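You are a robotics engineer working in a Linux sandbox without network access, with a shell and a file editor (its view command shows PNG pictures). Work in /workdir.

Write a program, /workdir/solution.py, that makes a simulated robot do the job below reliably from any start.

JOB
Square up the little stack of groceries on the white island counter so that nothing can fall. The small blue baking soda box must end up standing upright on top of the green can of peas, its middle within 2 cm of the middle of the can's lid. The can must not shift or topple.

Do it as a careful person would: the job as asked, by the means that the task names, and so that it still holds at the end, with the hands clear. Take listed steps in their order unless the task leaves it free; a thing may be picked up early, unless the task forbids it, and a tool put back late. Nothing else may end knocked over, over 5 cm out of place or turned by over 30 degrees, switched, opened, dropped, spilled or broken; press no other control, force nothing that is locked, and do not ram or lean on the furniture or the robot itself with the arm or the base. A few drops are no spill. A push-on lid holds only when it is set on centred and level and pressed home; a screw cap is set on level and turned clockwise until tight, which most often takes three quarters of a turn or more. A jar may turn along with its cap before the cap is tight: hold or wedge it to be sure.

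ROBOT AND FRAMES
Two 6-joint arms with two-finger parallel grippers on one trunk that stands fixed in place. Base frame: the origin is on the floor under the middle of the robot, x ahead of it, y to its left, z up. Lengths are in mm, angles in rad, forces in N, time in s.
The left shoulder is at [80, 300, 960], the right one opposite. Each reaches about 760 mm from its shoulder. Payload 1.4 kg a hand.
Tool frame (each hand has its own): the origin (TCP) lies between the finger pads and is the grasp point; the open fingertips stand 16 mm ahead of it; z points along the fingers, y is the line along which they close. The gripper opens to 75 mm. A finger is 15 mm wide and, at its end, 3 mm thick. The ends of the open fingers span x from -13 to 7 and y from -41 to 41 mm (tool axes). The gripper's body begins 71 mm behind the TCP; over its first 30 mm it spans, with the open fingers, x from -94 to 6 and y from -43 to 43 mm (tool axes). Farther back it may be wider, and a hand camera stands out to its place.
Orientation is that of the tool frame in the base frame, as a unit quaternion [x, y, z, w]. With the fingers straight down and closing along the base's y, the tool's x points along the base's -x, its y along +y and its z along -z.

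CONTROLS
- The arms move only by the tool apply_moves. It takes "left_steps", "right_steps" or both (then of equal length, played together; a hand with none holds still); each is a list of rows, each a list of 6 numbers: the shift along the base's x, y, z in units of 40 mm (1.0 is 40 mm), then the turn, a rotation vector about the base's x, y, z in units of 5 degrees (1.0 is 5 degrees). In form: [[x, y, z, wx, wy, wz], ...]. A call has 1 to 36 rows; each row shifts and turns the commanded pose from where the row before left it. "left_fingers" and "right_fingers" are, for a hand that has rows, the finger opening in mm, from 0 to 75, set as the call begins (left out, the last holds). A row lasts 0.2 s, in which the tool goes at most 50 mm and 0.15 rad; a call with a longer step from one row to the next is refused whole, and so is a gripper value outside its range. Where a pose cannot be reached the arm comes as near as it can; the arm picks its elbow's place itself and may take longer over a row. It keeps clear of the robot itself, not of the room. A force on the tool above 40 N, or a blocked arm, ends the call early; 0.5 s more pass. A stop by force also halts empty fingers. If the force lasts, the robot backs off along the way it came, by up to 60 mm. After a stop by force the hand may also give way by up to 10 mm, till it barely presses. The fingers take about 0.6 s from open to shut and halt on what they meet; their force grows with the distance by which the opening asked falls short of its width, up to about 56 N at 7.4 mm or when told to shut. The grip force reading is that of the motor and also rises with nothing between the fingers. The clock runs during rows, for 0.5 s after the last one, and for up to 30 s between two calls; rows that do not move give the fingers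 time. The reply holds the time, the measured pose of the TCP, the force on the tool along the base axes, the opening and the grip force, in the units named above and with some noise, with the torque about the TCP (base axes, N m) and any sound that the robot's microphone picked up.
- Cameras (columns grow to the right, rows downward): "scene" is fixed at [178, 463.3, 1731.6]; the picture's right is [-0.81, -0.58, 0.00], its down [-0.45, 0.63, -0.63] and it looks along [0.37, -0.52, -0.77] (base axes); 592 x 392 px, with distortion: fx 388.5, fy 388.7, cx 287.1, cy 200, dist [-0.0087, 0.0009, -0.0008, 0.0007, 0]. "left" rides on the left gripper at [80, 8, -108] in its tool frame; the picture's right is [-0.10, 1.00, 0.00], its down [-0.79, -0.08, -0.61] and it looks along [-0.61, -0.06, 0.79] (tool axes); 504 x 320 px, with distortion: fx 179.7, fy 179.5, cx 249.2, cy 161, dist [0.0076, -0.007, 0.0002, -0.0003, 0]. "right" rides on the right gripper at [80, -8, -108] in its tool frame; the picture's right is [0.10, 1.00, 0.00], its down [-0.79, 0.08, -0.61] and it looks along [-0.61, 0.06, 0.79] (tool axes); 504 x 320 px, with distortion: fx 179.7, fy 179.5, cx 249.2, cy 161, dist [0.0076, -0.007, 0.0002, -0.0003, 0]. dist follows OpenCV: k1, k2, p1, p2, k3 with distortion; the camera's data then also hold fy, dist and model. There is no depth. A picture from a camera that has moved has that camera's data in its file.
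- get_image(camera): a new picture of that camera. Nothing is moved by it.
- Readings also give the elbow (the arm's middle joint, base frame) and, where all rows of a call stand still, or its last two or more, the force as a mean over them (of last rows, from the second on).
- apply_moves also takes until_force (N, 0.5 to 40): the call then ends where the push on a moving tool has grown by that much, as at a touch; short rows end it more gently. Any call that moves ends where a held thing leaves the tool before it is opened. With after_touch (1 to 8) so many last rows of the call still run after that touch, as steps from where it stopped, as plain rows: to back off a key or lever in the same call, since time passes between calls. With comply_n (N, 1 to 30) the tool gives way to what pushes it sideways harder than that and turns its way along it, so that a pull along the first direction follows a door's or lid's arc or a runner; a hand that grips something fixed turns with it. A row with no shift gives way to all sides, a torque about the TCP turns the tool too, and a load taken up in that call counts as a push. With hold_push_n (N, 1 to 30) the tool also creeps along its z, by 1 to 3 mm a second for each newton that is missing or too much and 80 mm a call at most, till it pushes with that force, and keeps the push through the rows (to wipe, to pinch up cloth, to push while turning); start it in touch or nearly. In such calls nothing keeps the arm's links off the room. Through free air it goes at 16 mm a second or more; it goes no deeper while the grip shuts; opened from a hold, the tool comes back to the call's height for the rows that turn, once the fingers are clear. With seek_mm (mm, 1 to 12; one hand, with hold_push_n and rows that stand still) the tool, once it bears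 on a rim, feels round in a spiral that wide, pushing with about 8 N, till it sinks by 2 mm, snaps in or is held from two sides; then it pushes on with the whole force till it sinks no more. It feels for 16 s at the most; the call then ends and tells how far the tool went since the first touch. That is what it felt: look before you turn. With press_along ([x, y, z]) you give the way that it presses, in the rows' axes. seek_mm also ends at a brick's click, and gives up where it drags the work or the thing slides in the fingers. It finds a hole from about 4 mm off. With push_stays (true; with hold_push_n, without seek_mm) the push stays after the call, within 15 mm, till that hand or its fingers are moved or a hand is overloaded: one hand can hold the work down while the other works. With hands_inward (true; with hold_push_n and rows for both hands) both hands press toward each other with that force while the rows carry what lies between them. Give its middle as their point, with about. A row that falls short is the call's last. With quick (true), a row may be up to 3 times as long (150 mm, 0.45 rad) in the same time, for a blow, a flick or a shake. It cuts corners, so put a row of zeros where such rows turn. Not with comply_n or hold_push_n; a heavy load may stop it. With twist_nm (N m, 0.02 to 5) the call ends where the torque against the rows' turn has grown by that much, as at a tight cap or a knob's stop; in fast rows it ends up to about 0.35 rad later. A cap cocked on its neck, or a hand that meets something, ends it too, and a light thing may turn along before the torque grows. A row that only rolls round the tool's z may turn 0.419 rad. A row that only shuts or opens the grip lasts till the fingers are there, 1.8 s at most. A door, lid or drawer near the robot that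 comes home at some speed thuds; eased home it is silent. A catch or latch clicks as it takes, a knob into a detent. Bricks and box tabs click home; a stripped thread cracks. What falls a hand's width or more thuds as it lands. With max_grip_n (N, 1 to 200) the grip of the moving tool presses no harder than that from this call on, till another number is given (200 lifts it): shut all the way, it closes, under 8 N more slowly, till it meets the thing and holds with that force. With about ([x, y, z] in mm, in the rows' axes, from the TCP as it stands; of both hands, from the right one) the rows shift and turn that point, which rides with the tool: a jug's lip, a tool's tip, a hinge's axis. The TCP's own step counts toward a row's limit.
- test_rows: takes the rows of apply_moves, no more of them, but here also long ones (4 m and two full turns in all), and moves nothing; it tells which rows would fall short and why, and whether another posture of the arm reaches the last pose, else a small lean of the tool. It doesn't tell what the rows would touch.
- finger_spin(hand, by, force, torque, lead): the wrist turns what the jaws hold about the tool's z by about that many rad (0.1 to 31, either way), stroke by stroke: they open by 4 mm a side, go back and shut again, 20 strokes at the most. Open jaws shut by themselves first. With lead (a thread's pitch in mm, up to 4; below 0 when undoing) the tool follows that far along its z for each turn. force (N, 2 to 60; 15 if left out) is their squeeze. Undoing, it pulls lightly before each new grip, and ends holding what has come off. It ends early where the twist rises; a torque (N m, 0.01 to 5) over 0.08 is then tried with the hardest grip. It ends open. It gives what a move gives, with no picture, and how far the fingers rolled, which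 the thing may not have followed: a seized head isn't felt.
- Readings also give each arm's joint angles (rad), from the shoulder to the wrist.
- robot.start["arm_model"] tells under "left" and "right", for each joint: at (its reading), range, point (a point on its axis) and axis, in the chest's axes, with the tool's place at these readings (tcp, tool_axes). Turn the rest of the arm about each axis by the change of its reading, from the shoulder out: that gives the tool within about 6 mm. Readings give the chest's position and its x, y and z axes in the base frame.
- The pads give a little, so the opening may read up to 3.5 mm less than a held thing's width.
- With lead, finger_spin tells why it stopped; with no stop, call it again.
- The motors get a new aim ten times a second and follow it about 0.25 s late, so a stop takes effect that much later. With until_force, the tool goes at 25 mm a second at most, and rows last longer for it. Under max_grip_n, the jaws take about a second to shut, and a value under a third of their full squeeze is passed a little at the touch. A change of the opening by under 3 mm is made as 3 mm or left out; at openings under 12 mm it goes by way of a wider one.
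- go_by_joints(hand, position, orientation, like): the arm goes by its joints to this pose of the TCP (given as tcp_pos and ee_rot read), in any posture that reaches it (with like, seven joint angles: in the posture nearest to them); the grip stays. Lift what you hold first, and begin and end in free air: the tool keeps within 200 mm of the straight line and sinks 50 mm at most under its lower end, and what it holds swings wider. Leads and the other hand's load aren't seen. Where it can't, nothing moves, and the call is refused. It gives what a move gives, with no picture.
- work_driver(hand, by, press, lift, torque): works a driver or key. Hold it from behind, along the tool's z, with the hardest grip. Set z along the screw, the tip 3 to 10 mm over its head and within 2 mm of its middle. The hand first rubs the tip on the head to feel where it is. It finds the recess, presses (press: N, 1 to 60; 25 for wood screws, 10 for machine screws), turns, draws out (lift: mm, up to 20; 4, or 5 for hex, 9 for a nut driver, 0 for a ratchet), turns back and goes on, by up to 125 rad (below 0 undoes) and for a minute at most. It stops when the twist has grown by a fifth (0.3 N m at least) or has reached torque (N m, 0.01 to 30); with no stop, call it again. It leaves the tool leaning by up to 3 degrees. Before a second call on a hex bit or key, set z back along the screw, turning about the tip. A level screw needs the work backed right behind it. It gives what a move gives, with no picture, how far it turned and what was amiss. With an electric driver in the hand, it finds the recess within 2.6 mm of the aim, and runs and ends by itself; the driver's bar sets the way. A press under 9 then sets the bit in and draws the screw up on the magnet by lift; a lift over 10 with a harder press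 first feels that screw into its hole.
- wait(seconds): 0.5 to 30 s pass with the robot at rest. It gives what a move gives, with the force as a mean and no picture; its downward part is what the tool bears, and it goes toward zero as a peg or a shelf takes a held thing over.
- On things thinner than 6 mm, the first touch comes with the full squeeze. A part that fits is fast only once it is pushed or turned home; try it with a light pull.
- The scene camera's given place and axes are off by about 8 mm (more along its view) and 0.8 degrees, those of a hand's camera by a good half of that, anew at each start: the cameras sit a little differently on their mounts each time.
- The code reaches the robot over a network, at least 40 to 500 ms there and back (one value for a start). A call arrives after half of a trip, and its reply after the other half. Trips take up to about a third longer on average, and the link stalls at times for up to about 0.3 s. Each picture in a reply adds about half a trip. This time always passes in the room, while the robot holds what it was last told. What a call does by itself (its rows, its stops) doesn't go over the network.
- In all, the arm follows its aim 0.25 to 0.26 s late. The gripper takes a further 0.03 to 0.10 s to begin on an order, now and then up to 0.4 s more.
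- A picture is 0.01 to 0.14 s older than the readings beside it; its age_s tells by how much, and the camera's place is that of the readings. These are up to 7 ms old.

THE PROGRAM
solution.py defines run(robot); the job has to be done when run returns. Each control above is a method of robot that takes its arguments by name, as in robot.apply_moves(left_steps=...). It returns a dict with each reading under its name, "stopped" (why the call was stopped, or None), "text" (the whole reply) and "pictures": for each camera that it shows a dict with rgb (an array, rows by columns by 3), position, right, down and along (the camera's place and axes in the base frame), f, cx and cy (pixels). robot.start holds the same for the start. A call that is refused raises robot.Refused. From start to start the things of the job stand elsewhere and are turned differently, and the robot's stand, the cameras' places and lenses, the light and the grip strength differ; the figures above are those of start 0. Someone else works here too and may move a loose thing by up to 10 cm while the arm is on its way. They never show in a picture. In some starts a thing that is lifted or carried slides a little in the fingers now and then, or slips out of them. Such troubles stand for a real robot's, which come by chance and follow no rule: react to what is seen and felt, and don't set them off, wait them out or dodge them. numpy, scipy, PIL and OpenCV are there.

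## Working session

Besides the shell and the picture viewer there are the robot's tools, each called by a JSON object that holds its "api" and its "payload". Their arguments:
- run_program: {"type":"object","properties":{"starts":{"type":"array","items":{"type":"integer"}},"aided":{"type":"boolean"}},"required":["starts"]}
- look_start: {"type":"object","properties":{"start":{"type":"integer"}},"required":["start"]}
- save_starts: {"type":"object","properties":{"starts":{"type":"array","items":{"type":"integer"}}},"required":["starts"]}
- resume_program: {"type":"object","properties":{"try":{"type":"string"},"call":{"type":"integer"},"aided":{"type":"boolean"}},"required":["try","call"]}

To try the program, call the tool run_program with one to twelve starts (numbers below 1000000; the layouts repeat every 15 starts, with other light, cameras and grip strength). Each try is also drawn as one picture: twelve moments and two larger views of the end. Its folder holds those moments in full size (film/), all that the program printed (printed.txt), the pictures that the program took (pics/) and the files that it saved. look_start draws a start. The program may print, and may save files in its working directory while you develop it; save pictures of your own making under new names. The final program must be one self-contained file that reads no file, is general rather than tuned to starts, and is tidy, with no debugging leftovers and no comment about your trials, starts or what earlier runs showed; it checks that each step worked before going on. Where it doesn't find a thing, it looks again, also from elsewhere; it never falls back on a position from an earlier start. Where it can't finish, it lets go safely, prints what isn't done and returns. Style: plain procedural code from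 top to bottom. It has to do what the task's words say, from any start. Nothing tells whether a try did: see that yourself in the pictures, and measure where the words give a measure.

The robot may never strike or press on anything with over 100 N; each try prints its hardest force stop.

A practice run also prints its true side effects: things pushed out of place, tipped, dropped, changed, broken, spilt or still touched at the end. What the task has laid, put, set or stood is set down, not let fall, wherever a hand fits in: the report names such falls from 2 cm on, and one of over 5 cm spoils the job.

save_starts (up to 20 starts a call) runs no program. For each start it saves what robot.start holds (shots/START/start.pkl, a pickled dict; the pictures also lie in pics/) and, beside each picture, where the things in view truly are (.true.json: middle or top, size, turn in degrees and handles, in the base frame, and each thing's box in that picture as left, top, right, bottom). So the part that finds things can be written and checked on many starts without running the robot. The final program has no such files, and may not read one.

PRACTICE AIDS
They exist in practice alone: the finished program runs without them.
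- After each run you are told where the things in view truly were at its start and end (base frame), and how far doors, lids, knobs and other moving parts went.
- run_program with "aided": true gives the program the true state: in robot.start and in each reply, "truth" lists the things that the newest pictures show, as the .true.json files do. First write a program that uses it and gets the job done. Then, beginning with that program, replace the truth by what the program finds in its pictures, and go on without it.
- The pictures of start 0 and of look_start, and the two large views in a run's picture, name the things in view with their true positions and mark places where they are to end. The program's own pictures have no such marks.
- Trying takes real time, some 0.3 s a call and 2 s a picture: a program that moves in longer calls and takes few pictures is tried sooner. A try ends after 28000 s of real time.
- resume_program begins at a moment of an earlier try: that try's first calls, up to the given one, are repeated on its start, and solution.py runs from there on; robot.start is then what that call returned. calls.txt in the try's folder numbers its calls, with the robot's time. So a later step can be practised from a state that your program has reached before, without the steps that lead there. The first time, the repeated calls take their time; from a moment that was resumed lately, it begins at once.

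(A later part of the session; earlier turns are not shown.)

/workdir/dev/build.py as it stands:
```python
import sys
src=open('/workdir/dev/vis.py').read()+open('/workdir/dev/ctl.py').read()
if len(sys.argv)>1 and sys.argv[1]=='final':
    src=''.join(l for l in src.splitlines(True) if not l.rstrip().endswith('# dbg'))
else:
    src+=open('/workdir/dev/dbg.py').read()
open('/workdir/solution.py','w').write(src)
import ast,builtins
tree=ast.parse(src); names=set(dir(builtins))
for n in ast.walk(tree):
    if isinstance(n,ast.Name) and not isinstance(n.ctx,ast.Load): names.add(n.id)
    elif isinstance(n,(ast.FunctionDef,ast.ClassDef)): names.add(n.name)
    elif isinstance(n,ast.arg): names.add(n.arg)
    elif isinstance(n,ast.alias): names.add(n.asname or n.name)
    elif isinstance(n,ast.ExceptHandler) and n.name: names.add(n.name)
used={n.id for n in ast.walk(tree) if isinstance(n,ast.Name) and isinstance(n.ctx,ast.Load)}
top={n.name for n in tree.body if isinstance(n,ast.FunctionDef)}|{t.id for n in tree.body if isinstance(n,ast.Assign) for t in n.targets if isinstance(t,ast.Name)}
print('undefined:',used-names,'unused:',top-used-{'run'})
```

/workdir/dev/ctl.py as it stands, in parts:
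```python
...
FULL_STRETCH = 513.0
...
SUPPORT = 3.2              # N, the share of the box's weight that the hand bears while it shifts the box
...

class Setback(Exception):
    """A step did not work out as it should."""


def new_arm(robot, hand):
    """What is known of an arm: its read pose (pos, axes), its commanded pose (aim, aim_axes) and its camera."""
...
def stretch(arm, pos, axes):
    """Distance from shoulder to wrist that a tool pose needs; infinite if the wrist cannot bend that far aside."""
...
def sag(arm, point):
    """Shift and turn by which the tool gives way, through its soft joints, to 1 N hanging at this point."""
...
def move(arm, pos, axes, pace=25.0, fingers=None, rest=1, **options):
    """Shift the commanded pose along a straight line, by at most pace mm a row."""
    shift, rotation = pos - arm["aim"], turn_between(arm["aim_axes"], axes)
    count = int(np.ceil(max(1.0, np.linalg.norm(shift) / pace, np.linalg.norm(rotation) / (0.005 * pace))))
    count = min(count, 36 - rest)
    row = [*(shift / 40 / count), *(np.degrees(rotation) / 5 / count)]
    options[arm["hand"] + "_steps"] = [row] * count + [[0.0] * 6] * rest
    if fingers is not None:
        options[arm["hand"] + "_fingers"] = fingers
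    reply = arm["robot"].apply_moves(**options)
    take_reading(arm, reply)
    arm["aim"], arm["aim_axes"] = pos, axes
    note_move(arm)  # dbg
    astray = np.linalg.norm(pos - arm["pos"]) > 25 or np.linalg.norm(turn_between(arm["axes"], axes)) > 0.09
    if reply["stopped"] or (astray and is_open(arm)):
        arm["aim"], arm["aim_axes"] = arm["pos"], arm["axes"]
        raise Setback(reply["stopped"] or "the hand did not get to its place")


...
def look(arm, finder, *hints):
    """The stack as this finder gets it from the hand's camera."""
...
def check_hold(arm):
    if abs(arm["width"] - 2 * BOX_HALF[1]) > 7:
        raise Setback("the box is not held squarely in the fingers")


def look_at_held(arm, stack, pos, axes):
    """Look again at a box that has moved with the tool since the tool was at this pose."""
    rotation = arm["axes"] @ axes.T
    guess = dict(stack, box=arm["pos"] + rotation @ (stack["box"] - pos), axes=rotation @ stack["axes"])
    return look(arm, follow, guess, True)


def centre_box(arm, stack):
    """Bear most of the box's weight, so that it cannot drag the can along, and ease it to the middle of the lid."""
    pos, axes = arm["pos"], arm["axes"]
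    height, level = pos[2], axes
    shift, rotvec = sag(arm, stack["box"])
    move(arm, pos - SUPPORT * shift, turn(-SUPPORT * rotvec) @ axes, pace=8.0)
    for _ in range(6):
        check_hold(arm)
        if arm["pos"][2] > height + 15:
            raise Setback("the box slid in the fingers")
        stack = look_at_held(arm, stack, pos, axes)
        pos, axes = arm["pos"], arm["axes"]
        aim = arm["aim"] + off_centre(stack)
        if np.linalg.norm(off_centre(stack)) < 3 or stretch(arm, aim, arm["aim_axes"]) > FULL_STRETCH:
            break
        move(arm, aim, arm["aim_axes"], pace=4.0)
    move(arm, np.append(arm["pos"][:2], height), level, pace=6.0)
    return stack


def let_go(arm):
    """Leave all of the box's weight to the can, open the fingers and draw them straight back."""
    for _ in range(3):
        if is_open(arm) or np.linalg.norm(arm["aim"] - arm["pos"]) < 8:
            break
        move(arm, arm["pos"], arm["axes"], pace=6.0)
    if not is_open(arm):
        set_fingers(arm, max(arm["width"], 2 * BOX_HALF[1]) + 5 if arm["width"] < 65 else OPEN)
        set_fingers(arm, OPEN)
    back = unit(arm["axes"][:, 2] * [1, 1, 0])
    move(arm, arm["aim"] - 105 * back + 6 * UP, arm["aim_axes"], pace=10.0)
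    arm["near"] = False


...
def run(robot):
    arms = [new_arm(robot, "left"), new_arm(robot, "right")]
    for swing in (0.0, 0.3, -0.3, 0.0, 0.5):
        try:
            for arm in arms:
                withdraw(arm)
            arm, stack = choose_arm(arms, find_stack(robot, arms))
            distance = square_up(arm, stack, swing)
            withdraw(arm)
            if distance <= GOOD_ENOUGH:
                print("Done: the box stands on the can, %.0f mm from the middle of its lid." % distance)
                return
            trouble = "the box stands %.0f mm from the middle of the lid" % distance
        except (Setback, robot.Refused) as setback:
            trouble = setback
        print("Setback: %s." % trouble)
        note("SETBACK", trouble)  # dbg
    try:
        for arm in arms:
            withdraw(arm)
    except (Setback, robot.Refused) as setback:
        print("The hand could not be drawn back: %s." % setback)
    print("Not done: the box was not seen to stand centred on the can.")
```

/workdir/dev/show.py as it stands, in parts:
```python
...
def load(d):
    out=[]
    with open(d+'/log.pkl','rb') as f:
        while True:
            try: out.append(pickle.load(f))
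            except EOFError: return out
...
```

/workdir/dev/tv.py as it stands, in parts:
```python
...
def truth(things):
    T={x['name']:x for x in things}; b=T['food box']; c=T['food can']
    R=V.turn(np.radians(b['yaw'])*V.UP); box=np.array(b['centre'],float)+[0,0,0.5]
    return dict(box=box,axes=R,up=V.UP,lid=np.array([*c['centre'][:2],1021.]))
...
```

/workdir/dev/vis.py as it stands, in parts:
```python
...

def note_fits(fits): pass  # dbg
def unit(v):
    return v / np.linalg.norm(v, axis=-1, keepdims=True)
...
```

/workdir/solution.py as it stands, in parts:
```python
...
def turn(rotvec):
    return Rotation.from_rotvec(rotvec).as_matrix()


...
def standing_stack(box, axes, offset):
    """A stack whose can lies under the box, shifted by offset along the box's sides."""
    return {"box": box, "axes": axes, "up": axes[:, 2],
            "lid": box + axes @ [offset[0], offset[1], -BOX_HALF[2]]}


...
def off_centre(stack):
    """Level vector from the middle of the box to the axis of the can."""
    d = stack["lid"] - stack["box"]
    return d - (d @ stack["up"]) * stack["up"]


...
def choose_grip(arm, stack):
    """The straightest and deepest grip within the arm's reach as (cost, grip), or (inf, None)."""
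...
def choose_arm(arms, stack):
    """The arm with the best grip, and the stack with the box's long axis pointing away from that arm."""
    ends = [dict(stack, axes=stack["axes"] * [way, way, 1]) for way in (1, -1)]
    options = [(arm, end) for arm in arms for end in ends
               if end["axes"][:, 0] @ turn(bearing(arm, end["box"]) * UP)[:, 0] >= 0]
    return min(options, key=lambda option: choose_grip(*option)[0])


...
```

```bash
cd /workdir; cat dev/dbg.py; cat dev/sum.py; cat runs/013_start111/notes.txt; ls runs/013_start111
```

```text
import pickle, sys
np.set_printoptions(precision=1, suppress=True, linewidth=220)
LOG = []
def note(*a):
    with open("notes.txt", "a") as f:
        print(*a, file=f)
def true_line(r):
    return " ".join(f"{np.array(x['centre']).astype(int)} {x['yaw']:.0f} t{x['tilt']}" for x in sorted(r.get('truth') or [], key=lambda x: x['name']) if 'food' in x['name'])
def note_move(arm):
    r = arm["reply"]; h = arm["hand"]
    who = [sys._getframe(k).f_code.co_name for k in (2, 3)]
    note(f"{who[1][:8]}/{who[0][:8]} {r['t']:.1f}", arm["pos"], 'lag', (arm["aim"] - arm["pos"]) @ arm["axes"], np.degrees(turn_between(arm["axes"], arm["aim_axes"]) @ arm["axes"]),
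         'S%.0f' % stretch(arm, arm["aim"], arm["aim_axes"]), 'Fz', r[h + '_force'][2], 'w', r[h + '_width'], r[h + '_grip_force'], r['stopped'] or '', r.get('sound') or '', true_line(r))
    if r['stopped'] or 'short' in r['text'] or 'ound' in r['text']: note('   TEXT', r['text'][:500])
def note_picture(arm, pic, r):
    LOG.append(dict(cam=arm["hand"], pic=pic, truth=r.get('truth'), pos=arm["pos"], axes=arm["axes"], w=arm["width"]))
def note_stack(arm, s):
    LOG[-1]["stack"] = s
    LOG[-1]["who"] = sys._getframe(2).f_code.co_name
    with open("log.pkl", "ab") as f:
        pickle.dump(LOG[-1], f)
    if s is None: return note('  look None')
    note('  look', 'lid', s["lid"], 'box in tool', (s["box"] - arm["pos"]) @ arm["axes"], 'rot', np.degrees(turn_between(arm["axes"], tool_axes(s["axes"], 0)) @ arm["axes"]), 'up', np.degrees(s["up"][:2]),
         'off', off_centre(s) @ s["axes"][:, :2], 'gap %.1f' % ((s["box"] - s["lid"]) @ s["up"] - 57.5), 'tilt', np.degrees(s["axes"].T @ s["up"])[:2], '%.2f %.2f' % (s["box_share"], s["can_share"]))
def note_scene(r, s):
    with open("log.pkl", "ab") as f:
        pickle.dump(dict(cam="scene", pic=r["pictures"]["scene"], stack=s, truth=r.get("truth"), who="scene"), f)
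    note('scene', None if s is None else (s["box"], 'yaw %.0f' % np.degrees(np.arctan2(*s["axes"][1::-1, 0])), off_centre(s)[:2], '%.2f %.2f' % (s["box_share"], s["can_share"])))
def note_fits(fits):
    b = max(fits, key=lambda s: s["score"], default=None)
    if b is None or b["box_share"] < 0.55 or b["can_share"] < 0.25: note('  WEAK', b and '%.2f %.2f' % (b["box_share"], b["can_share"]))
import sys,glob,re
for d in sorted(glob.glob('/workdir/runs/%s_*'%sys.argv[1]),key=lambda d:int(d.split('start')[1])):
    t=open(d+'/notes.txt').read().splitlines()
    sh=[tuple(map(float,l.split()[-2:])) for l in t if l.startswith('  look lid')]
    k=int(d.split('start')[1])
    print(k,'L%d'%(k%15),[l.strip()[5:] for l in t if l.startswith('  grip')][-1:],'looks',len(sh),'min share',sh and (min(s[0] for s in sh),min(s[1] for s in sh)),'slides',sum('centre_b' in l for l in t),'maxS',max(map(int,re.findall(r' S(\d+)',' '.join(t)))),[l.strip()[:90] for l in t if 'SETBACK' in l or 'WEAK' in l or 'None' in l or 'TEXT' in l])
scene (array([ 714.8,   30.9, 1077.7]), 'yaw 44', array([-18.1,  14.4]), '0.88 0.88')
line_up/go_out 2.5 [ 395.3 -299.1  971.6] lag [-2.  -0.3 -2.9] [-0.1 -1.   0.1] S441 Fz -1.9 w 75.2 0.2   
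line_up/go_out 5.8 [ 579.3 -105.3 1097.1] lag [3.8 4.8 3. ] [-0.5  0.2 -0.2] S407 Fz 2.0 w 75.2 0.0   
  look lid [ 694.8   52.1 1024.7] box in tool [-35.4  13.2 192.6] rot [ -1.2 -15.3  -0.9] up [-0.9  0.1] off [-3.5 23.4] gap 0.1 tilt [-0. -0.] 0.90 0.88
  grip (0, 54, 0)
square_u/line_up 8.9 [ 628.4  -48.3 1060. ] lag [-1.9  2.2  2.3] [ 0.  -0.5 -0.3] S402 Fz -0.1 w 75.2 0.0   
  look lid [ 696.5   47.3 1025.6] box in tool [-23.3  -0.9 118.1] rot [-0.7 -0.9 -0.6] up [-1.5 -0. ] off [-3.2 22.2] gap -0.0 tilt [0. 0.] 0.91 0.79
  grip (0, 54, 0)
square_u/reach_ro 11.4 [ 653.7  -28.7 1068.8] lag [6.4 1.8 3. ] [-0.1  0.5  0.2] S431 Fz -0.8 w 75.2 0.0   
  look lid [ 697.8   46.2 1025.9] box in tool [-12.5   1.3  86.4] rot [-1.3  0.2  0.4] up [-1.6 -0.4] off [-2.8 20.9] gap -0.2 tilt [ 0. -0.] 0.88 0.77
  grip (0, 54, 0)
square_u/reach_ro 13.7 [ 662.5  -23.1 1066.2] lag [3.9 2.  2.8] [-0.5  0.3  0.1] S442 Fz -0.7 w 75.2 0.0   
square_u/reach_ro 16.4 [ 713.    30.2 1071.5] lag [7.4 1.9 1. ] [-0.   0.7  0.1] S503 Fz -1.3 w 75.2 0.1   
  look lid [ 695.7   39.3 1024.9] box in tool [-11.1  -1.8  -0.7] rot [0.6 1.4 0.1] up [-1.1  0.1] off [-5.2 21.2] gap -0.1 tilt [-0.  0.] 0.79 0.87
reach_ro/settle 17.9 [ 711.3   29.1 1052. ] lag [-11.9   1.2  -2.2] [-0.  -0.8 -0.6] S498 Fz -0.9 w 75.2 0.1   
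reach_ro/settle 19.0 [ 708.8   26.6 1051.3] lag [-12.5   1.1  -2. ] [-0.1 -1.1 -0.7] S496 Fz 1.3 w 75.2 0.0   
square_u/close_on 20.1 [ 708.5   26.6 1051. ] lag [-12.9  -0.2  -1.8] [-0.1 -1.  -0.6] S496 Fz -0.4 w 60.0 0.2   
close_on/set_fing 22.7 [ 709.3   24.7 1050.9] lag [-13.    1.7  -1. ] [-0.3 -1.1 -0.6] S496 Fz 0.6 w 50.0 34.9   
  look lid [ 695.8   38.  1026.3] box in tool [-33.2   0.7   4.6] rot [-0.  -0.5 -0.6] up [-1.2  0. ] off [-5.  18.9] gap -0.1 tilt [0. 0.] 0.70 0.78
square_u/centre_b 25.1 [ 710.3   25.7 1052.7] lag [-43.7  -0.8   0. ] [-0.1 -6.4 -2.9] S499 Fz -0.5 w 50.0 35.4   
  look lid [ 696.6   38.7 1027.8] box in tool [-33.9   0.    0.9] rot [ 0.4 -3.3 -0.6] up [-1.1  0.1] off [-1.7 19.5] gap 1.0 tilt [ 2.8 -0.1] 0.76 0.80
square_u/centre_b 27.4 [ 702.2   31.4 1053.1] lag [-43.1   8.6   0.6] [-1.  -5.3 -2.5] S490 Fz 0.2 w 50.0 35.1   
  look lid [ 696.1   41.1 1028.5] box in tool [-35.4   2.   -0.1] rot [-1.3 -4.6 -1.9] up [-1.  -0.2] off [2.8 9.3] gap 2.3 tilt [ 5.  -2.1] 0.77 0.77
square_u/centre_b 29.4 [ 696.5   41.2 1053.2] lag [-42.9   7.    0.3] [-0.8 -5.3 -2.4] S489 Fz 0.4 w 50.0 35.5   
  look lid [ 695.7   40.7 1028.2] box in tool [-35.3   4.    0.2] rot [-2.9 -4.6 -3. ] up [-1.2 -0. ] off [-1.4 -3.4] gap 2.9 tilt [ 5.  -3.1] 0.80 0.73
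square_u/centre_b 30.9 [ 696.5   41.  1053. ] lag [-43.1   3.7  -0.8] [-1.  -5.3 -2.4] S489 Fz -1.8 w 50.0 35.3   
  look lid [ 696.    40.4 1028.1] box in tool [-35.8   4.3   0.1] rot [-3.2 -5.  -3.2] up [-1.2 -0.1] off [-1.3 -3.9] gap 3.2 tilt [ 5.2 -3.4] 0.77 0.76
square_u/centre_b 32.7 [ 697.4   39.3 1052.9] lag [-43.2   1.6  -1.3] [-1.  -5.3 -2.4] S490 Fz -1.5 w 50.0 35.3   
  look lid [ 696.8   38.8 1028.3] box in tool [-35.6   4.7   0.1] rot [-3.3 -4.8 -3.5] up [-1.3 -0.3] off [-1.5 -4.3] gap 2.7 tilt [ 4.8 -3.6] 0.77 0.76
square_u/centre_b 34.5 [ 697.5   37.5 1053.3] lag [-42.8  -1.5  -1.1] [-0.6 -5.  -2.3] S490 Fz -0.5 w 50.0 34.8   
  look lid [ 697.8   36.6 1028.4] box in tool [-35.4   4.3  -0.1] rot [-3.3 -4.9 -3.3] up [-1.3 -0.6] off [-1.  -5.1] gap 2.7 tilt [ 5.  -3.8] 0.78 0.77
square_u/centre_b 36.2 [ 697.1   36.6 1052.7] lag [-43.4  -6.3  -1.1] [ 0.2 -5.2 -2.3] S491 Fz -2.1 w 50.0 35.4   
square_u/centre_b 38.7 [ 695.5   37.8 1050.2] lag [-0.7 -2.   0.2] [ 0.3  0.1 -0. ] S489 Fz -0.6 w 50.0 34.9   
let_go/set_fing 40.0 [ 695.7   37.7 1050.2] lag [-0.7 -1.8  0.2] [ 0.1  0.1 -0. ] S489 Fz -1.2 w 54.8 0.1   
let_go/set_fing 41.3 [ 696.2   37.3 1050.3] lag [-0.6 -1.1  0.1] [ 0.3  0.1 -0. ] S489 Fz -1.3 w 74.8 0.1   
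square_u/let_go 44.4 [ 626.9  -37.5 1046.7] lag [-10.2   0.3  -3. ] [-0.1 -0.8 -0.4] S401 Fz -0.6 w 74.8 0.1   
  look lid [ 701.3   46.2 1028.9] box in tool [-40.5   7.1 109.6] rot [-1.7 -2.5 -1.1] up [-2.1 -0.8] off [-0.  -1.6] gap -0.1 tilt [-0.  0.] 0.90 0.80
run/withdraw 47.3 [ 579.6  -97.4 1079.5] lag [-11.7  -0.5  -7.1] [ 0.3 -0.8 -0.6] S407 Fz -1.3 w 74.8 0.0   
run/withdraw 50.6 [ 398.4 -295.6  974.7] lag [ 1.1 -3.8  0.2] [0.2 0.3 0.3] S441 Fz -1.5 w 74.8 0.1   
calls.txt
film
film.png
log.pkl
notes.txt
pics
printed.txt
solution.py
```

```bash
cd /workdir; cat runs/013_start101/notes.txt; cat runs/013_start101/printed.txt; cat dev/show.py
```

```text
scene (array([ 714.5,   23.1, 1073.6]), 'yaw 111', array([-10.5, -20.3]), '0.65 0.81')
line_up/go_out 2.8 [397.9 297.4 973.5] lag [ 1.6  0.4 -1.8] [ 0.1 -0.7  0. ] S442 Fz -1.0 w 75.0 0.0   
line_up/go_out 6.2 [ 609.3  184.5 1088.2] lag [-1.1  1.4  2.5] [ 0.3 -0.3 -0.1] S458 Fz -2.4 w 75.0 0.0   
  look lid [ 715.7  -13.6 1016.1] box in tool [-45.6   5.4 226. ] rot [ 19.8 -16.1   0.3] up [1.6 1.8] off [  1.  -22.7] gap 0.0 tilt [ 0. -0.] 0.78 0.55
  grip (20, 16, -0.16)
square_u/line_up 9.5 [ 678.9  100.  1052.7] lag [1. 0. 3.] [ 0.2 -0.  -0.2] S459 Fz -0.5 w 75.0 0.1   
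  look lid [ 718.8  -11.6 1015.4] box in tool [-18.1  -5.5 120.3] rot [21.5  2.   0.4] up [ 1.8 -0.3] off [  4.6 -22.1] gap -0.0 tilt [0. 0.] 0.85 0.75
  grip (24, 16, -0.16)
square_u/reach_ro 12.0 [ 697.7   73.  1058.2] lag [ 4.2 -0.5  2.4] [-0.2 -0.2 -0. ] S465 Fz 0.2 w 75.0 0.1   
  look lid [ 720.8  -10.  1015.9] box in tool [-2.7 -7.3 88.2] rot [23.5  8.8 -1.8] up [ 1.8 -0.3] off [  4.1 -21.9] gap -0.0 tilt [0. 0.] 0.81 0.77
  grip (24, 16, -0.16)
square_u/reach_ro 14.5 [ 704.2   65.1 1060.7] lag [6.3 0.7 2. ] [ 0.   0.4 -0.4] S473 Fz 0.9 w 75.0 0.1   
square_u/reach_ro 16.5 [ 731.7   29.7 1068.1] lag [ 7.5 -0.3  2.9] [0.  0.4 0.2] S508 Fz 0.2 w 75.0 0.0   
  look lid [ 721.7   -8.4 1017.8] box in tool [-2.  -8.2 32. ] rot [24.   9.  -1.5] up [1.3 0. ] off [  3.4 -22. ] gap 0.0 tilt [0. 0.] 0.55 0.82
square_u/close_on 18.9 [ 725.2   24.3 1050. ] lag [-10.5  -9.1   4.6] [ 1.2 -0.7  0.9] S498 Fz -0.1 w 72.0 0.4   
close_on/set_fing 21.6 [ 723.8   20.1 1050.2] lag [-10.8  -5.3   2.2] [ 0.8 -0.7  0.5] S498 Fz 0.8 w 51.2 33.4   
  look lid [ 721.4   -9.6 1019. ] box in tool [-20.4   1.8  45.5] rot [-2.9  7.9  1.4] up [ 1.  -0.2] off [-20.7 -20.7] gap 0.0 tilt [0. 0.] 0.71 0.70
square_u/centre_b 24.3 [ 725.4   21.6 1054.6] lag [-40.4  -2.9   4.7] [ 0.6 -5.2  4.1] S500 Fz -3.8 w 50.2 33.1   
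  look lid [ 722.8   -7.8 1019.8] box in tool [-17.8   0.8  47.1] rot [-0.7 11.2  0.9] up [ 1.1 -0.3] off [-21.8 -20.4] gap 1.8 tilt [-2.8  0. ] 0.72 0.73
square_u/centre_b 27.2 [ 699.5   27.6 1053.9] lag [-41.8  -6.2   4.3] [ 0.9 -4.5  3.5] S472 Fz -1.6 w 50.0 33.6   
  look lid [ 721.2   -9.  1018.2] box in tool [-18.    0.5  47.1] rot [-0.6 10.8  0.9] up [ 1.2 -0.3] off [-0.8 -5.3] gap 2.9 tilt [-1.6  0.5] 0.67 0.76
square_u/centre_b 28.8 [ 695.5   26.6 1054.3] lag [-41.3  -8.    4.9] [ 1.3 -4.7  3.8] S468 Fz -3.0 w 50.0 33.6   
  look lid [ 721.3   -9.  1017.6] box in tool [-18.1   0.8  47.5] rot [-0.6 10.8  0.8] up [ 1.6 -0.4] off [ 0.8 -1.9] gap 3.8 tilt [-1.4  0.4] 0.66 0.75
square_u/centre_b 31.6 [ 696.5   28.7 1051.9] lag [ 1.9 -2.   0.8] [ 1.   0.6 -0.5] S469 Fz -1.1 w 50.0 33.0   
let_go/set_fing 32.7 [ 695.4   27.9 1051.3] lag [ 1.2 -0.7  0.9] [ 0.6  0.3 -0.4] S469 Fz -1.4 w 55.0 0.0   
let_go/set_fing 34.8 [ 695.4   27.8 1051.5] lag [ 1.4 -0.6  0.8] [ 0.7  0.3 -0.4] S469 Fz -0.3 w 75.0 0.1   
square_u/let_go 37.8 [ 632.   106.8 1049.3] lag [-7.2  0.4 -1.9] [ 0.5 -0.5  0.5] S394 Fz -0.9 w 75.0 0.0   
  look lid [ 721.2   -8.2 1013.3] box in tool [ -4.8   3.7 145.7] rot [-1.6  7.4  1.3] up [1.4 0.1] off [ 2.1 -2.6] gap -0.0 tilt [ 0. -0.] 0.90 0.76
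run/withdraw 40.7 [ 611.3  182.  1090.3] lag [ 1.8  1.  -0.1] [ 0.5  0.2 -0.1] S458 Fz 1.5 w 75.0 0.1   
run/withdraw 44.2 [396.9 296.1 977.6] lag [0.7 1.7 2.3] [-0.1  0.8 -0.7] S442 Fz 0.1 w 75.0 0.1   
Done: the box stands on the can, 3 mm from the middle of its lid.
import sys,pickle,numpy as np,cv2
sys.path.insert(0,'/workdir/dev')
import tv
def load(d):
    out=[]
    with open(d+'/log.pkl','rb') as f:
        while True:
            try: out.append(pickle.load(f))
            except EOFError: return out
def full(l):
    im=cv2.resize(l['pic']['rgb'][...,::-1],None,fx=1.25,fy=1.25,interpolation=cv2.INTER_CUBIC); s=l.get('stack')
    if s is not None and 'dbg' in s:
        e,used,good,m,shown=s['dbg']
        for p in m[shown]: cv2.circle(im,tuple(int(round(v)) for v in (p+0.5)*1.25-0.5),1,(0,0,255),-1)
    im=cv2.resize(im,(630,400)) if l['cam']=='scene' else im[::-1,::-1].copy()
    cv2.putText(im,l.get('who',''),(5,20),0,0.6,(0,0,255),2); return im
if __name__=='__main__':
    out=[]
    for a in sys.argv[1:]:
        d,_,idx=a.partition(':'); L=load('/workdir/runs/'+d)
        out+=[full(L[i]) for i in (map(int,idx.split(',')) if idx else range(len(L)))]
    tv.sheet(out,3)
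```

```bash
cd /workdir; cat dev/tp.py; python dev/tp.py 2>&1 | tail -30
```

```text
import sys,json,pickle,numpy as np,time
sys.path.insert(0,'/workdir'); sys.path.insert(0,'/workdir/dev')
import solution as S, tv
arms=[dict(hand='left',side=1),dict(hand='right',side=-1)]
for k in range(15):
    t=tv.truth(json.load(open(f'shots/{k}/pics/000_scene.true.json'))['things'])
    t0=time.time(); arm,s=S.choose_arm(arms,t); c,g=S.choose_grip(arm,s)
    if g is None: print(k,'none'); continue
    p0=np.array([397.5,300*arm['side'],975]); R0=np.diag([-1.,1,-1])
    way=[(p0,R0),S.viewpoint(arm,s,0),S.grip_pose(s,(g[0],g[1],0),60),S.grip_pose(s,g)]
    worst=[max(S.stretch(arm,a[0]+f*(b[0]-a[0]),S.turn(f*S.turn_between(a[1],b[1]))@a[1]) for f in np.linspace(0,1,20)) for a,b in zip(way,way[1:])]
    print(k,arm['hand'],round(c,1),round(np.degrees(g[0])),g[1:],np.round(worst),way[1][0].round(),'%.1fs'%(time.time()-t0))
0 left 6.2 0 (54, 0) [442. 369. 468.] [ 539.   96. 1094.] 0.1s
1 left 8.6 0 (26, 0) [476. 476. 507.] [ 594.   57. 1094.] 0.1s
2 left 6.2 0 (54, 0) [442. 423. 464.] [ 555.  170. 1094.] 0.1s
3 right 6.2 0 (54, 0) [442. 359. 459.] [ 512.  -63. 1094.] 0.1s
4 left 6.2 0 (54, 0) [442. 331. 421.] [ 489.  106. 1094.] 0.1s
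5 left 6.2 0 (54, 0) [442. 446. 499.] [ 452.  -68. 1094.] 0.1s
6 right 6.2 0 (54, 0) [442. 407. 497.] [ 576. -103. 1094.] 0.1s
7 right 6.2 0 (54, 0) [442. 394. 501.] [ 537.  -16. 1094.] 0.1s
8 left 6.2 0 (54, 0) [442. 405. 499.] [ 571.   85. 1094.] 0.1s
9 left 6.2 0 (54, 0) [442. 378. 481.] [ 531.   47. 1094.] 0.1s
10 left 10.8 8 (32, 0) [460. 460. 495.] [ 596.  123. 1094.] 0.1s
11 left 19.9 18 (16, -0.16) [480. 480. 506.] [ 634.  163. 1094.] 0.1s
12 left 6.2 0 (54, 0) [442. 346. 422.] [ 510.  153. 1094.] 0.1s
13 left 11.4 8 (38, -0.08) [447. 451. 493.] [ 573.  113. 1094.] 0.1s
14 right 6.2 0 (54, 0) [442. 390. 467.] [ 556. -139. 1094.] 0.1s
```

View /workdir/start0/pics/000_scene.png

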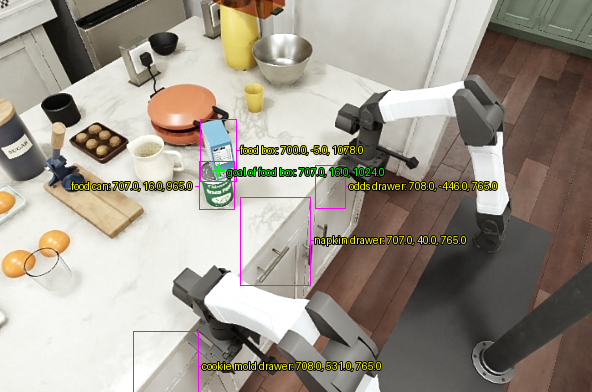

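```bash
cd /workdir; cat > dev/tq.py <<'E'
import sys,json,numpy as np
sys.path.insert(0,'/workdir'); sys.path.insert(0,'/workdir/dev')
import solution as S, tv
arms=[dict(hand='left',side=1),dict(hand='right',side=-1)]
for k in range(15):
    t=tv.truth(json.load(open(f'shots/{k}/pics/000_scene.true.json'))['things'])
    print(k,t['lid'].round(),'yaw %.0f'%np.degrees(np.arctan2(*t['axes'][1::-1,0])),(S.off_centre(t)@t['axes'])[:2].round(), S.off_centre(t)[:2].round())
rng=np.random.default_rng(0)
for x in (640,680,700,720,740):
  for y in (-60,-30,0,30,60):
    row=''
    for yaw in range(0,180,10):
        ax=S.turn(np.radians(yaw)*S.UP)
        o=rng.choice([-22,22])
        s=S.standing_stack(np.array([x,y,1078.5])-ax[:,1]*o,ax,(0,o))
        arm,s=S.choose_arm(arms,s); c,g=S.choose_grip(arm,s)
        row+='  --' if g is None else '%4d'%abs(round(np.degrees(g[0])))
    print(x,'%4d'%y,row)
E
python dev/tq.py
```

```text
0 [ 707.   16. 1021.] yaw -32 [-5. 22.] [ 7. 21.]
1 [ 644. -132. 1021.] yaw 111 [-5. 21.] [-18. -12.]
2 [ 629.  -10. 1021.] yaw 114 [-5. 21.] [-17. -13.]
3 [ 662.   48. 1021.] yaw 30 [-5. 21.] [-15.  16.]
4 [ 663.   38. 1021.] yaw -28 [-5. 21.] [ 6. 21.]
5 [ 633.  -39. 1021.] yaw 12 [-5. 21.] [-9. 20.]
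6 [ 695.   41. 1021.] yaw 44 [-5. 21.] [-18.  12.]
7 [ 685.   98. 1021.] yaw 31 [-5. 21.] [-15.  16.]
8 [ 721.  -26. 1021.] yaw -43 [-5. 21.] [11. 19.]
9 [ 683.  -77. 1021.] yaw 147 [-6. 21.] [ -7. -21.]
10 [ 699.  -36. 1021.] yaw -72 [-5. 21.] [19. 11.]
11 [ 714.   -9. 1021.] yaw 103 [-5. 22.] [-20. -10.]
12 [ 666.   51. 1021.] yaw -40 [-5. 22.] [10. 20.]
13 [ 671.  -52. 1021.] yaw -82 [-5. 21.] [20.  8.]
14 [ 669.    9. 1021.] yaw 46 [-5. 21.] [-19.  11.]
640  -60    0   0   0   0   0   0   0   0   0   8   2   0   0   0   0   0   0   0
640  -30    0   0   0   0   0   0   0   0   0   2   0   0   0   0   0   0   0   0
640    0    0   0   0   0   0   0   0   0   0  10   0   0   0   0   0   0   0   0
640   30    0   0   0   0   0   0   0   0   0   2   0   0   0   0   0   0   0   0
640   60    0   0   0   0   0   0   0   0   2   8   0   0   0   0   0   0   0   0
680  -60    0   0   0   0   0   0   0   0   2  20   8   4   0   0   0   0   0   0
680  -30    0   0   0   0   0   0   0   0  12  12  14   0   0   0   0   0   0   0
680    0    0   0   0   0   0   0   0   0  12  22   6   0   0   0   0   0   0   0
680   30    0   0   0   0   0   0   0   0  14  20   6   0   0   0   0   0   0   0
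680   60    0   0   0   0   0   0   0   0   8  20  10   0   0   0   0   0   0   0
700  -60    0   0   0   0   0   0   0   4   8  26  24  10   0   0   0   0   0   0
700  -30    0   0   0   0   0   0   0   6  10  26  20   4   0   0   0   0   0   0
700    0    0   0   0   0   0   0   0   4  18  28  10   4   0   0   0   0   0   0
700   30    0   0   0   0   0   0   0   4  12  18  16   6   0   0   0   0   0   0
700   60    0   0   0   0   0   0   0   4  24  26  16   4   0   0   0   0   0   0
720  -60    0   0   0   0   0   0   0  12  22  22  20  20   2   0   0   0   0   0
720  -30    0   0   0   0   0   0   2  12  24  24  28  18   0   0   0   0   0   0
720    0    0   0   0   0   0   0   2  14  26  26  16  14   0   0   0   0   0   0
720   30    0   0   0   0   0   0   0  10  28  24  24  12   2   0   0   0   0   0
720   60    0   0   0   0   0   0   2  20  20  --  14  12   0   0   0   0   0   0
740  -60    0   0   0   0   0   0   2  18  20  --  --  18  20   2   2   0   0   0
740  -30    0   0   0   0   0   0  10  20  20  30  --  26   8   0   0   0   0   0
740    0    0   0   0   0   0   0  12  14  22  --  --  14  12   2   0   0   0   0
740   30    0   0   0   0   0   0   8  16  --  30  32  12  10   0   0   0   0   0
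740   60    0   0   0   0   2   4   8  --  --  --  20  10   8   0   0   0   0   0
```

```bash
cd /workdir; python - <<'E'
import re
p='dev/ctl.py'; s=open(p).read()
s=s.replace('''class Setback(Exception):
    """A step did not work out as it should."""


''','')
s=s.replace('raise Setback(','raise RuntimeError(')
s=s.replace('except (Setback, robot.Refused) as setback:','except (RuntimeError, ValueError, robot.Refused) as setback:')
old=s[s.index('def look_at_held'):s.index('def let_go')]
new='''def centre_box(arm, stack):
    """Bear most of the box's weight, so that it cannot drag the can along, and ease it to the middle of the lid."""
    pos, axes = arm["pos"], arm["axes"]
    box_in_tool, axes_in_tool = (stack["box"] - pos) @ axes, axes.T @ stack["axes"]
    shift, rotvec = sag(arm, stack["box"])
    move(arm, pos - SUPPORT * shift, turn(-SUPPORT * rotvec) @ axes, pace=8.0)
    for _ in range(6):
        check_hold(arm)
        if arm["pos"][2] > pos[2] + 15:
            raise RuntimeError("the box slid in the fingers")
        guess = dict(stack, box=arm["pos"] + arm["axes"] @ box_in_tool, axes=arm["axes"] @ axes_in_tool)
        stack = look(arm, follow, guess, True)
        aim = arm["aim"] + off_centre(stack)
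        if np.linalg.norm(off_centre(stack)) < 4 or stretch(arm, aim, arm["aim_axes"]) > FULL_STRETCH:
            break
        move(arm, aim, arm["aim_axes"], pace=4.0)
    move(arm, np.append(arm["pos"][:2], pos[2]), axes, pace=6.0)
    return stack


'''
s=s.replace(old,new)
open(p,'w').write(s)
p='dev/vis.py'; s=open(p).read()
if not s.startswith('"""'):
    s='''"""Centre the baking soda box on the can of peas.

The stack is found by fitting the outlines of box and can to their colours, first in the fixed camera's picture,
then in those of a hand. That hand comes in level, grips the box by its near end, takes most of its weight and
eases it to the middle of the lid while watching both. It then lets go, draws back and measures the result.
A step that does not work out raises RuntimeError; the hand then withdraws and the job is begun afresh.
"""
'''+s
s=s.replace('def note_fits(fits): pass  # dbg\n','def note_fits(fits): pass  # dbg\n')
open(p,'w').write(s)
E
python dev/build.py; grep -n "Setback" solution.py
```

```text
undefined: set() unused: set()
762:        print("Setback: %s." % trouble)
```

```bash
cd /workdir; cat > dev/inject.py <<'E'


_run, _find_stack, _afar, _look = run, find_stack, find_from_afar, look
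FAULT = {}
def run(robot):
    can = [x for x in robot.start["truth"] if x["name"] == "food can"][0]["centre"]
    table = {(707, 16): ("shift", (0, 95, 0)), (629, -10): ("shift", (95, 0, 0)), (633, -39): ("shift", (-70, -70, 0)),
             (662, 48): ("blind", 0), (683, -77): ("blind", 0), (644, -132): ("blind", 0),
             (663, 38): ("look", ("centre_box", 2)), (695, 41): ("look", ("reach_round_box", 1)), (714, -9): ("look", ("centre_box", 1)),
             (685, 98): ("look", ("close_on_box", 1))}
    key = min(table, key=lambda k: np.hypot(k[0] - can[0], k[1] - can[1]))
    FAULT.update(kind=table[key][0], what=table[key][1], n=0)
    print("fault", FAULT)
    _run(robot)
def find_stack(robot, arms):
    s = _find_stack(robot, arms)
    if FAULT["kind"] == "shift" and FAULT["n"] == 0:
        FAULT["n"] = 1
        s = dict(s, box=s["box"] + FAULT["what"], lid=s["lid"] + FAULT["what"])
    return s
def find_from_afar(pic, a, b):
    return None if FAULT["kind"] == "blind" and "free_rows" not in pic else _afar(pic, a, b)
def look(arm, finder, *hints):
    if FAULT["kind"] == "look" and sys._getframe(1).f_code.co_name == FAULT["what"][0]:
        FAULT["n"] += 1
        if FAULT["n"] == FAULT["what"][1]:
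            raise RuntimeError("injected")
    return _look(arm, finder, *hints)
E
python dev/build.py; cat dev/inject.py >> solution.py; python - <<'E'
import pickle,json
print(json.load(open('/workdir/shots/0/pics/000_scene.true.json'))['things'][:3])
E
```

```text
undefined: set() unused: set()
[{'name': 'food box', 'centre': [700.0, -5.0, 1078.0], 'size': [85.0, 50.0, 115.0], 'yaw': -32.0, 'tilt': 0, 'foot_top_z': [1021.0, 1136.0], 'box': [200, 119, 236, 181]}, {'name': 'food can', 'centre': [707.0, 16.0, 965.0], 'size': [75.0, 75.0, 111.0], 'yaw': -122.0, 'tilt': 0, 'foot_top_z': [910.0, 1021.0], 'box': [199, 161, 234, 209]}, {'name': 'odds drawer', 'centre': [708.0, -446.0, 765.0], 'handles': [[511.0, -446.0, 784.0]], 'moves': 'slides', 'axis': [-1.0, 0.0, 0.0], 'now': 0.0, 'shut_open': [0.0, 316.0], 'box': [315, 165, 345, 208]}]
```

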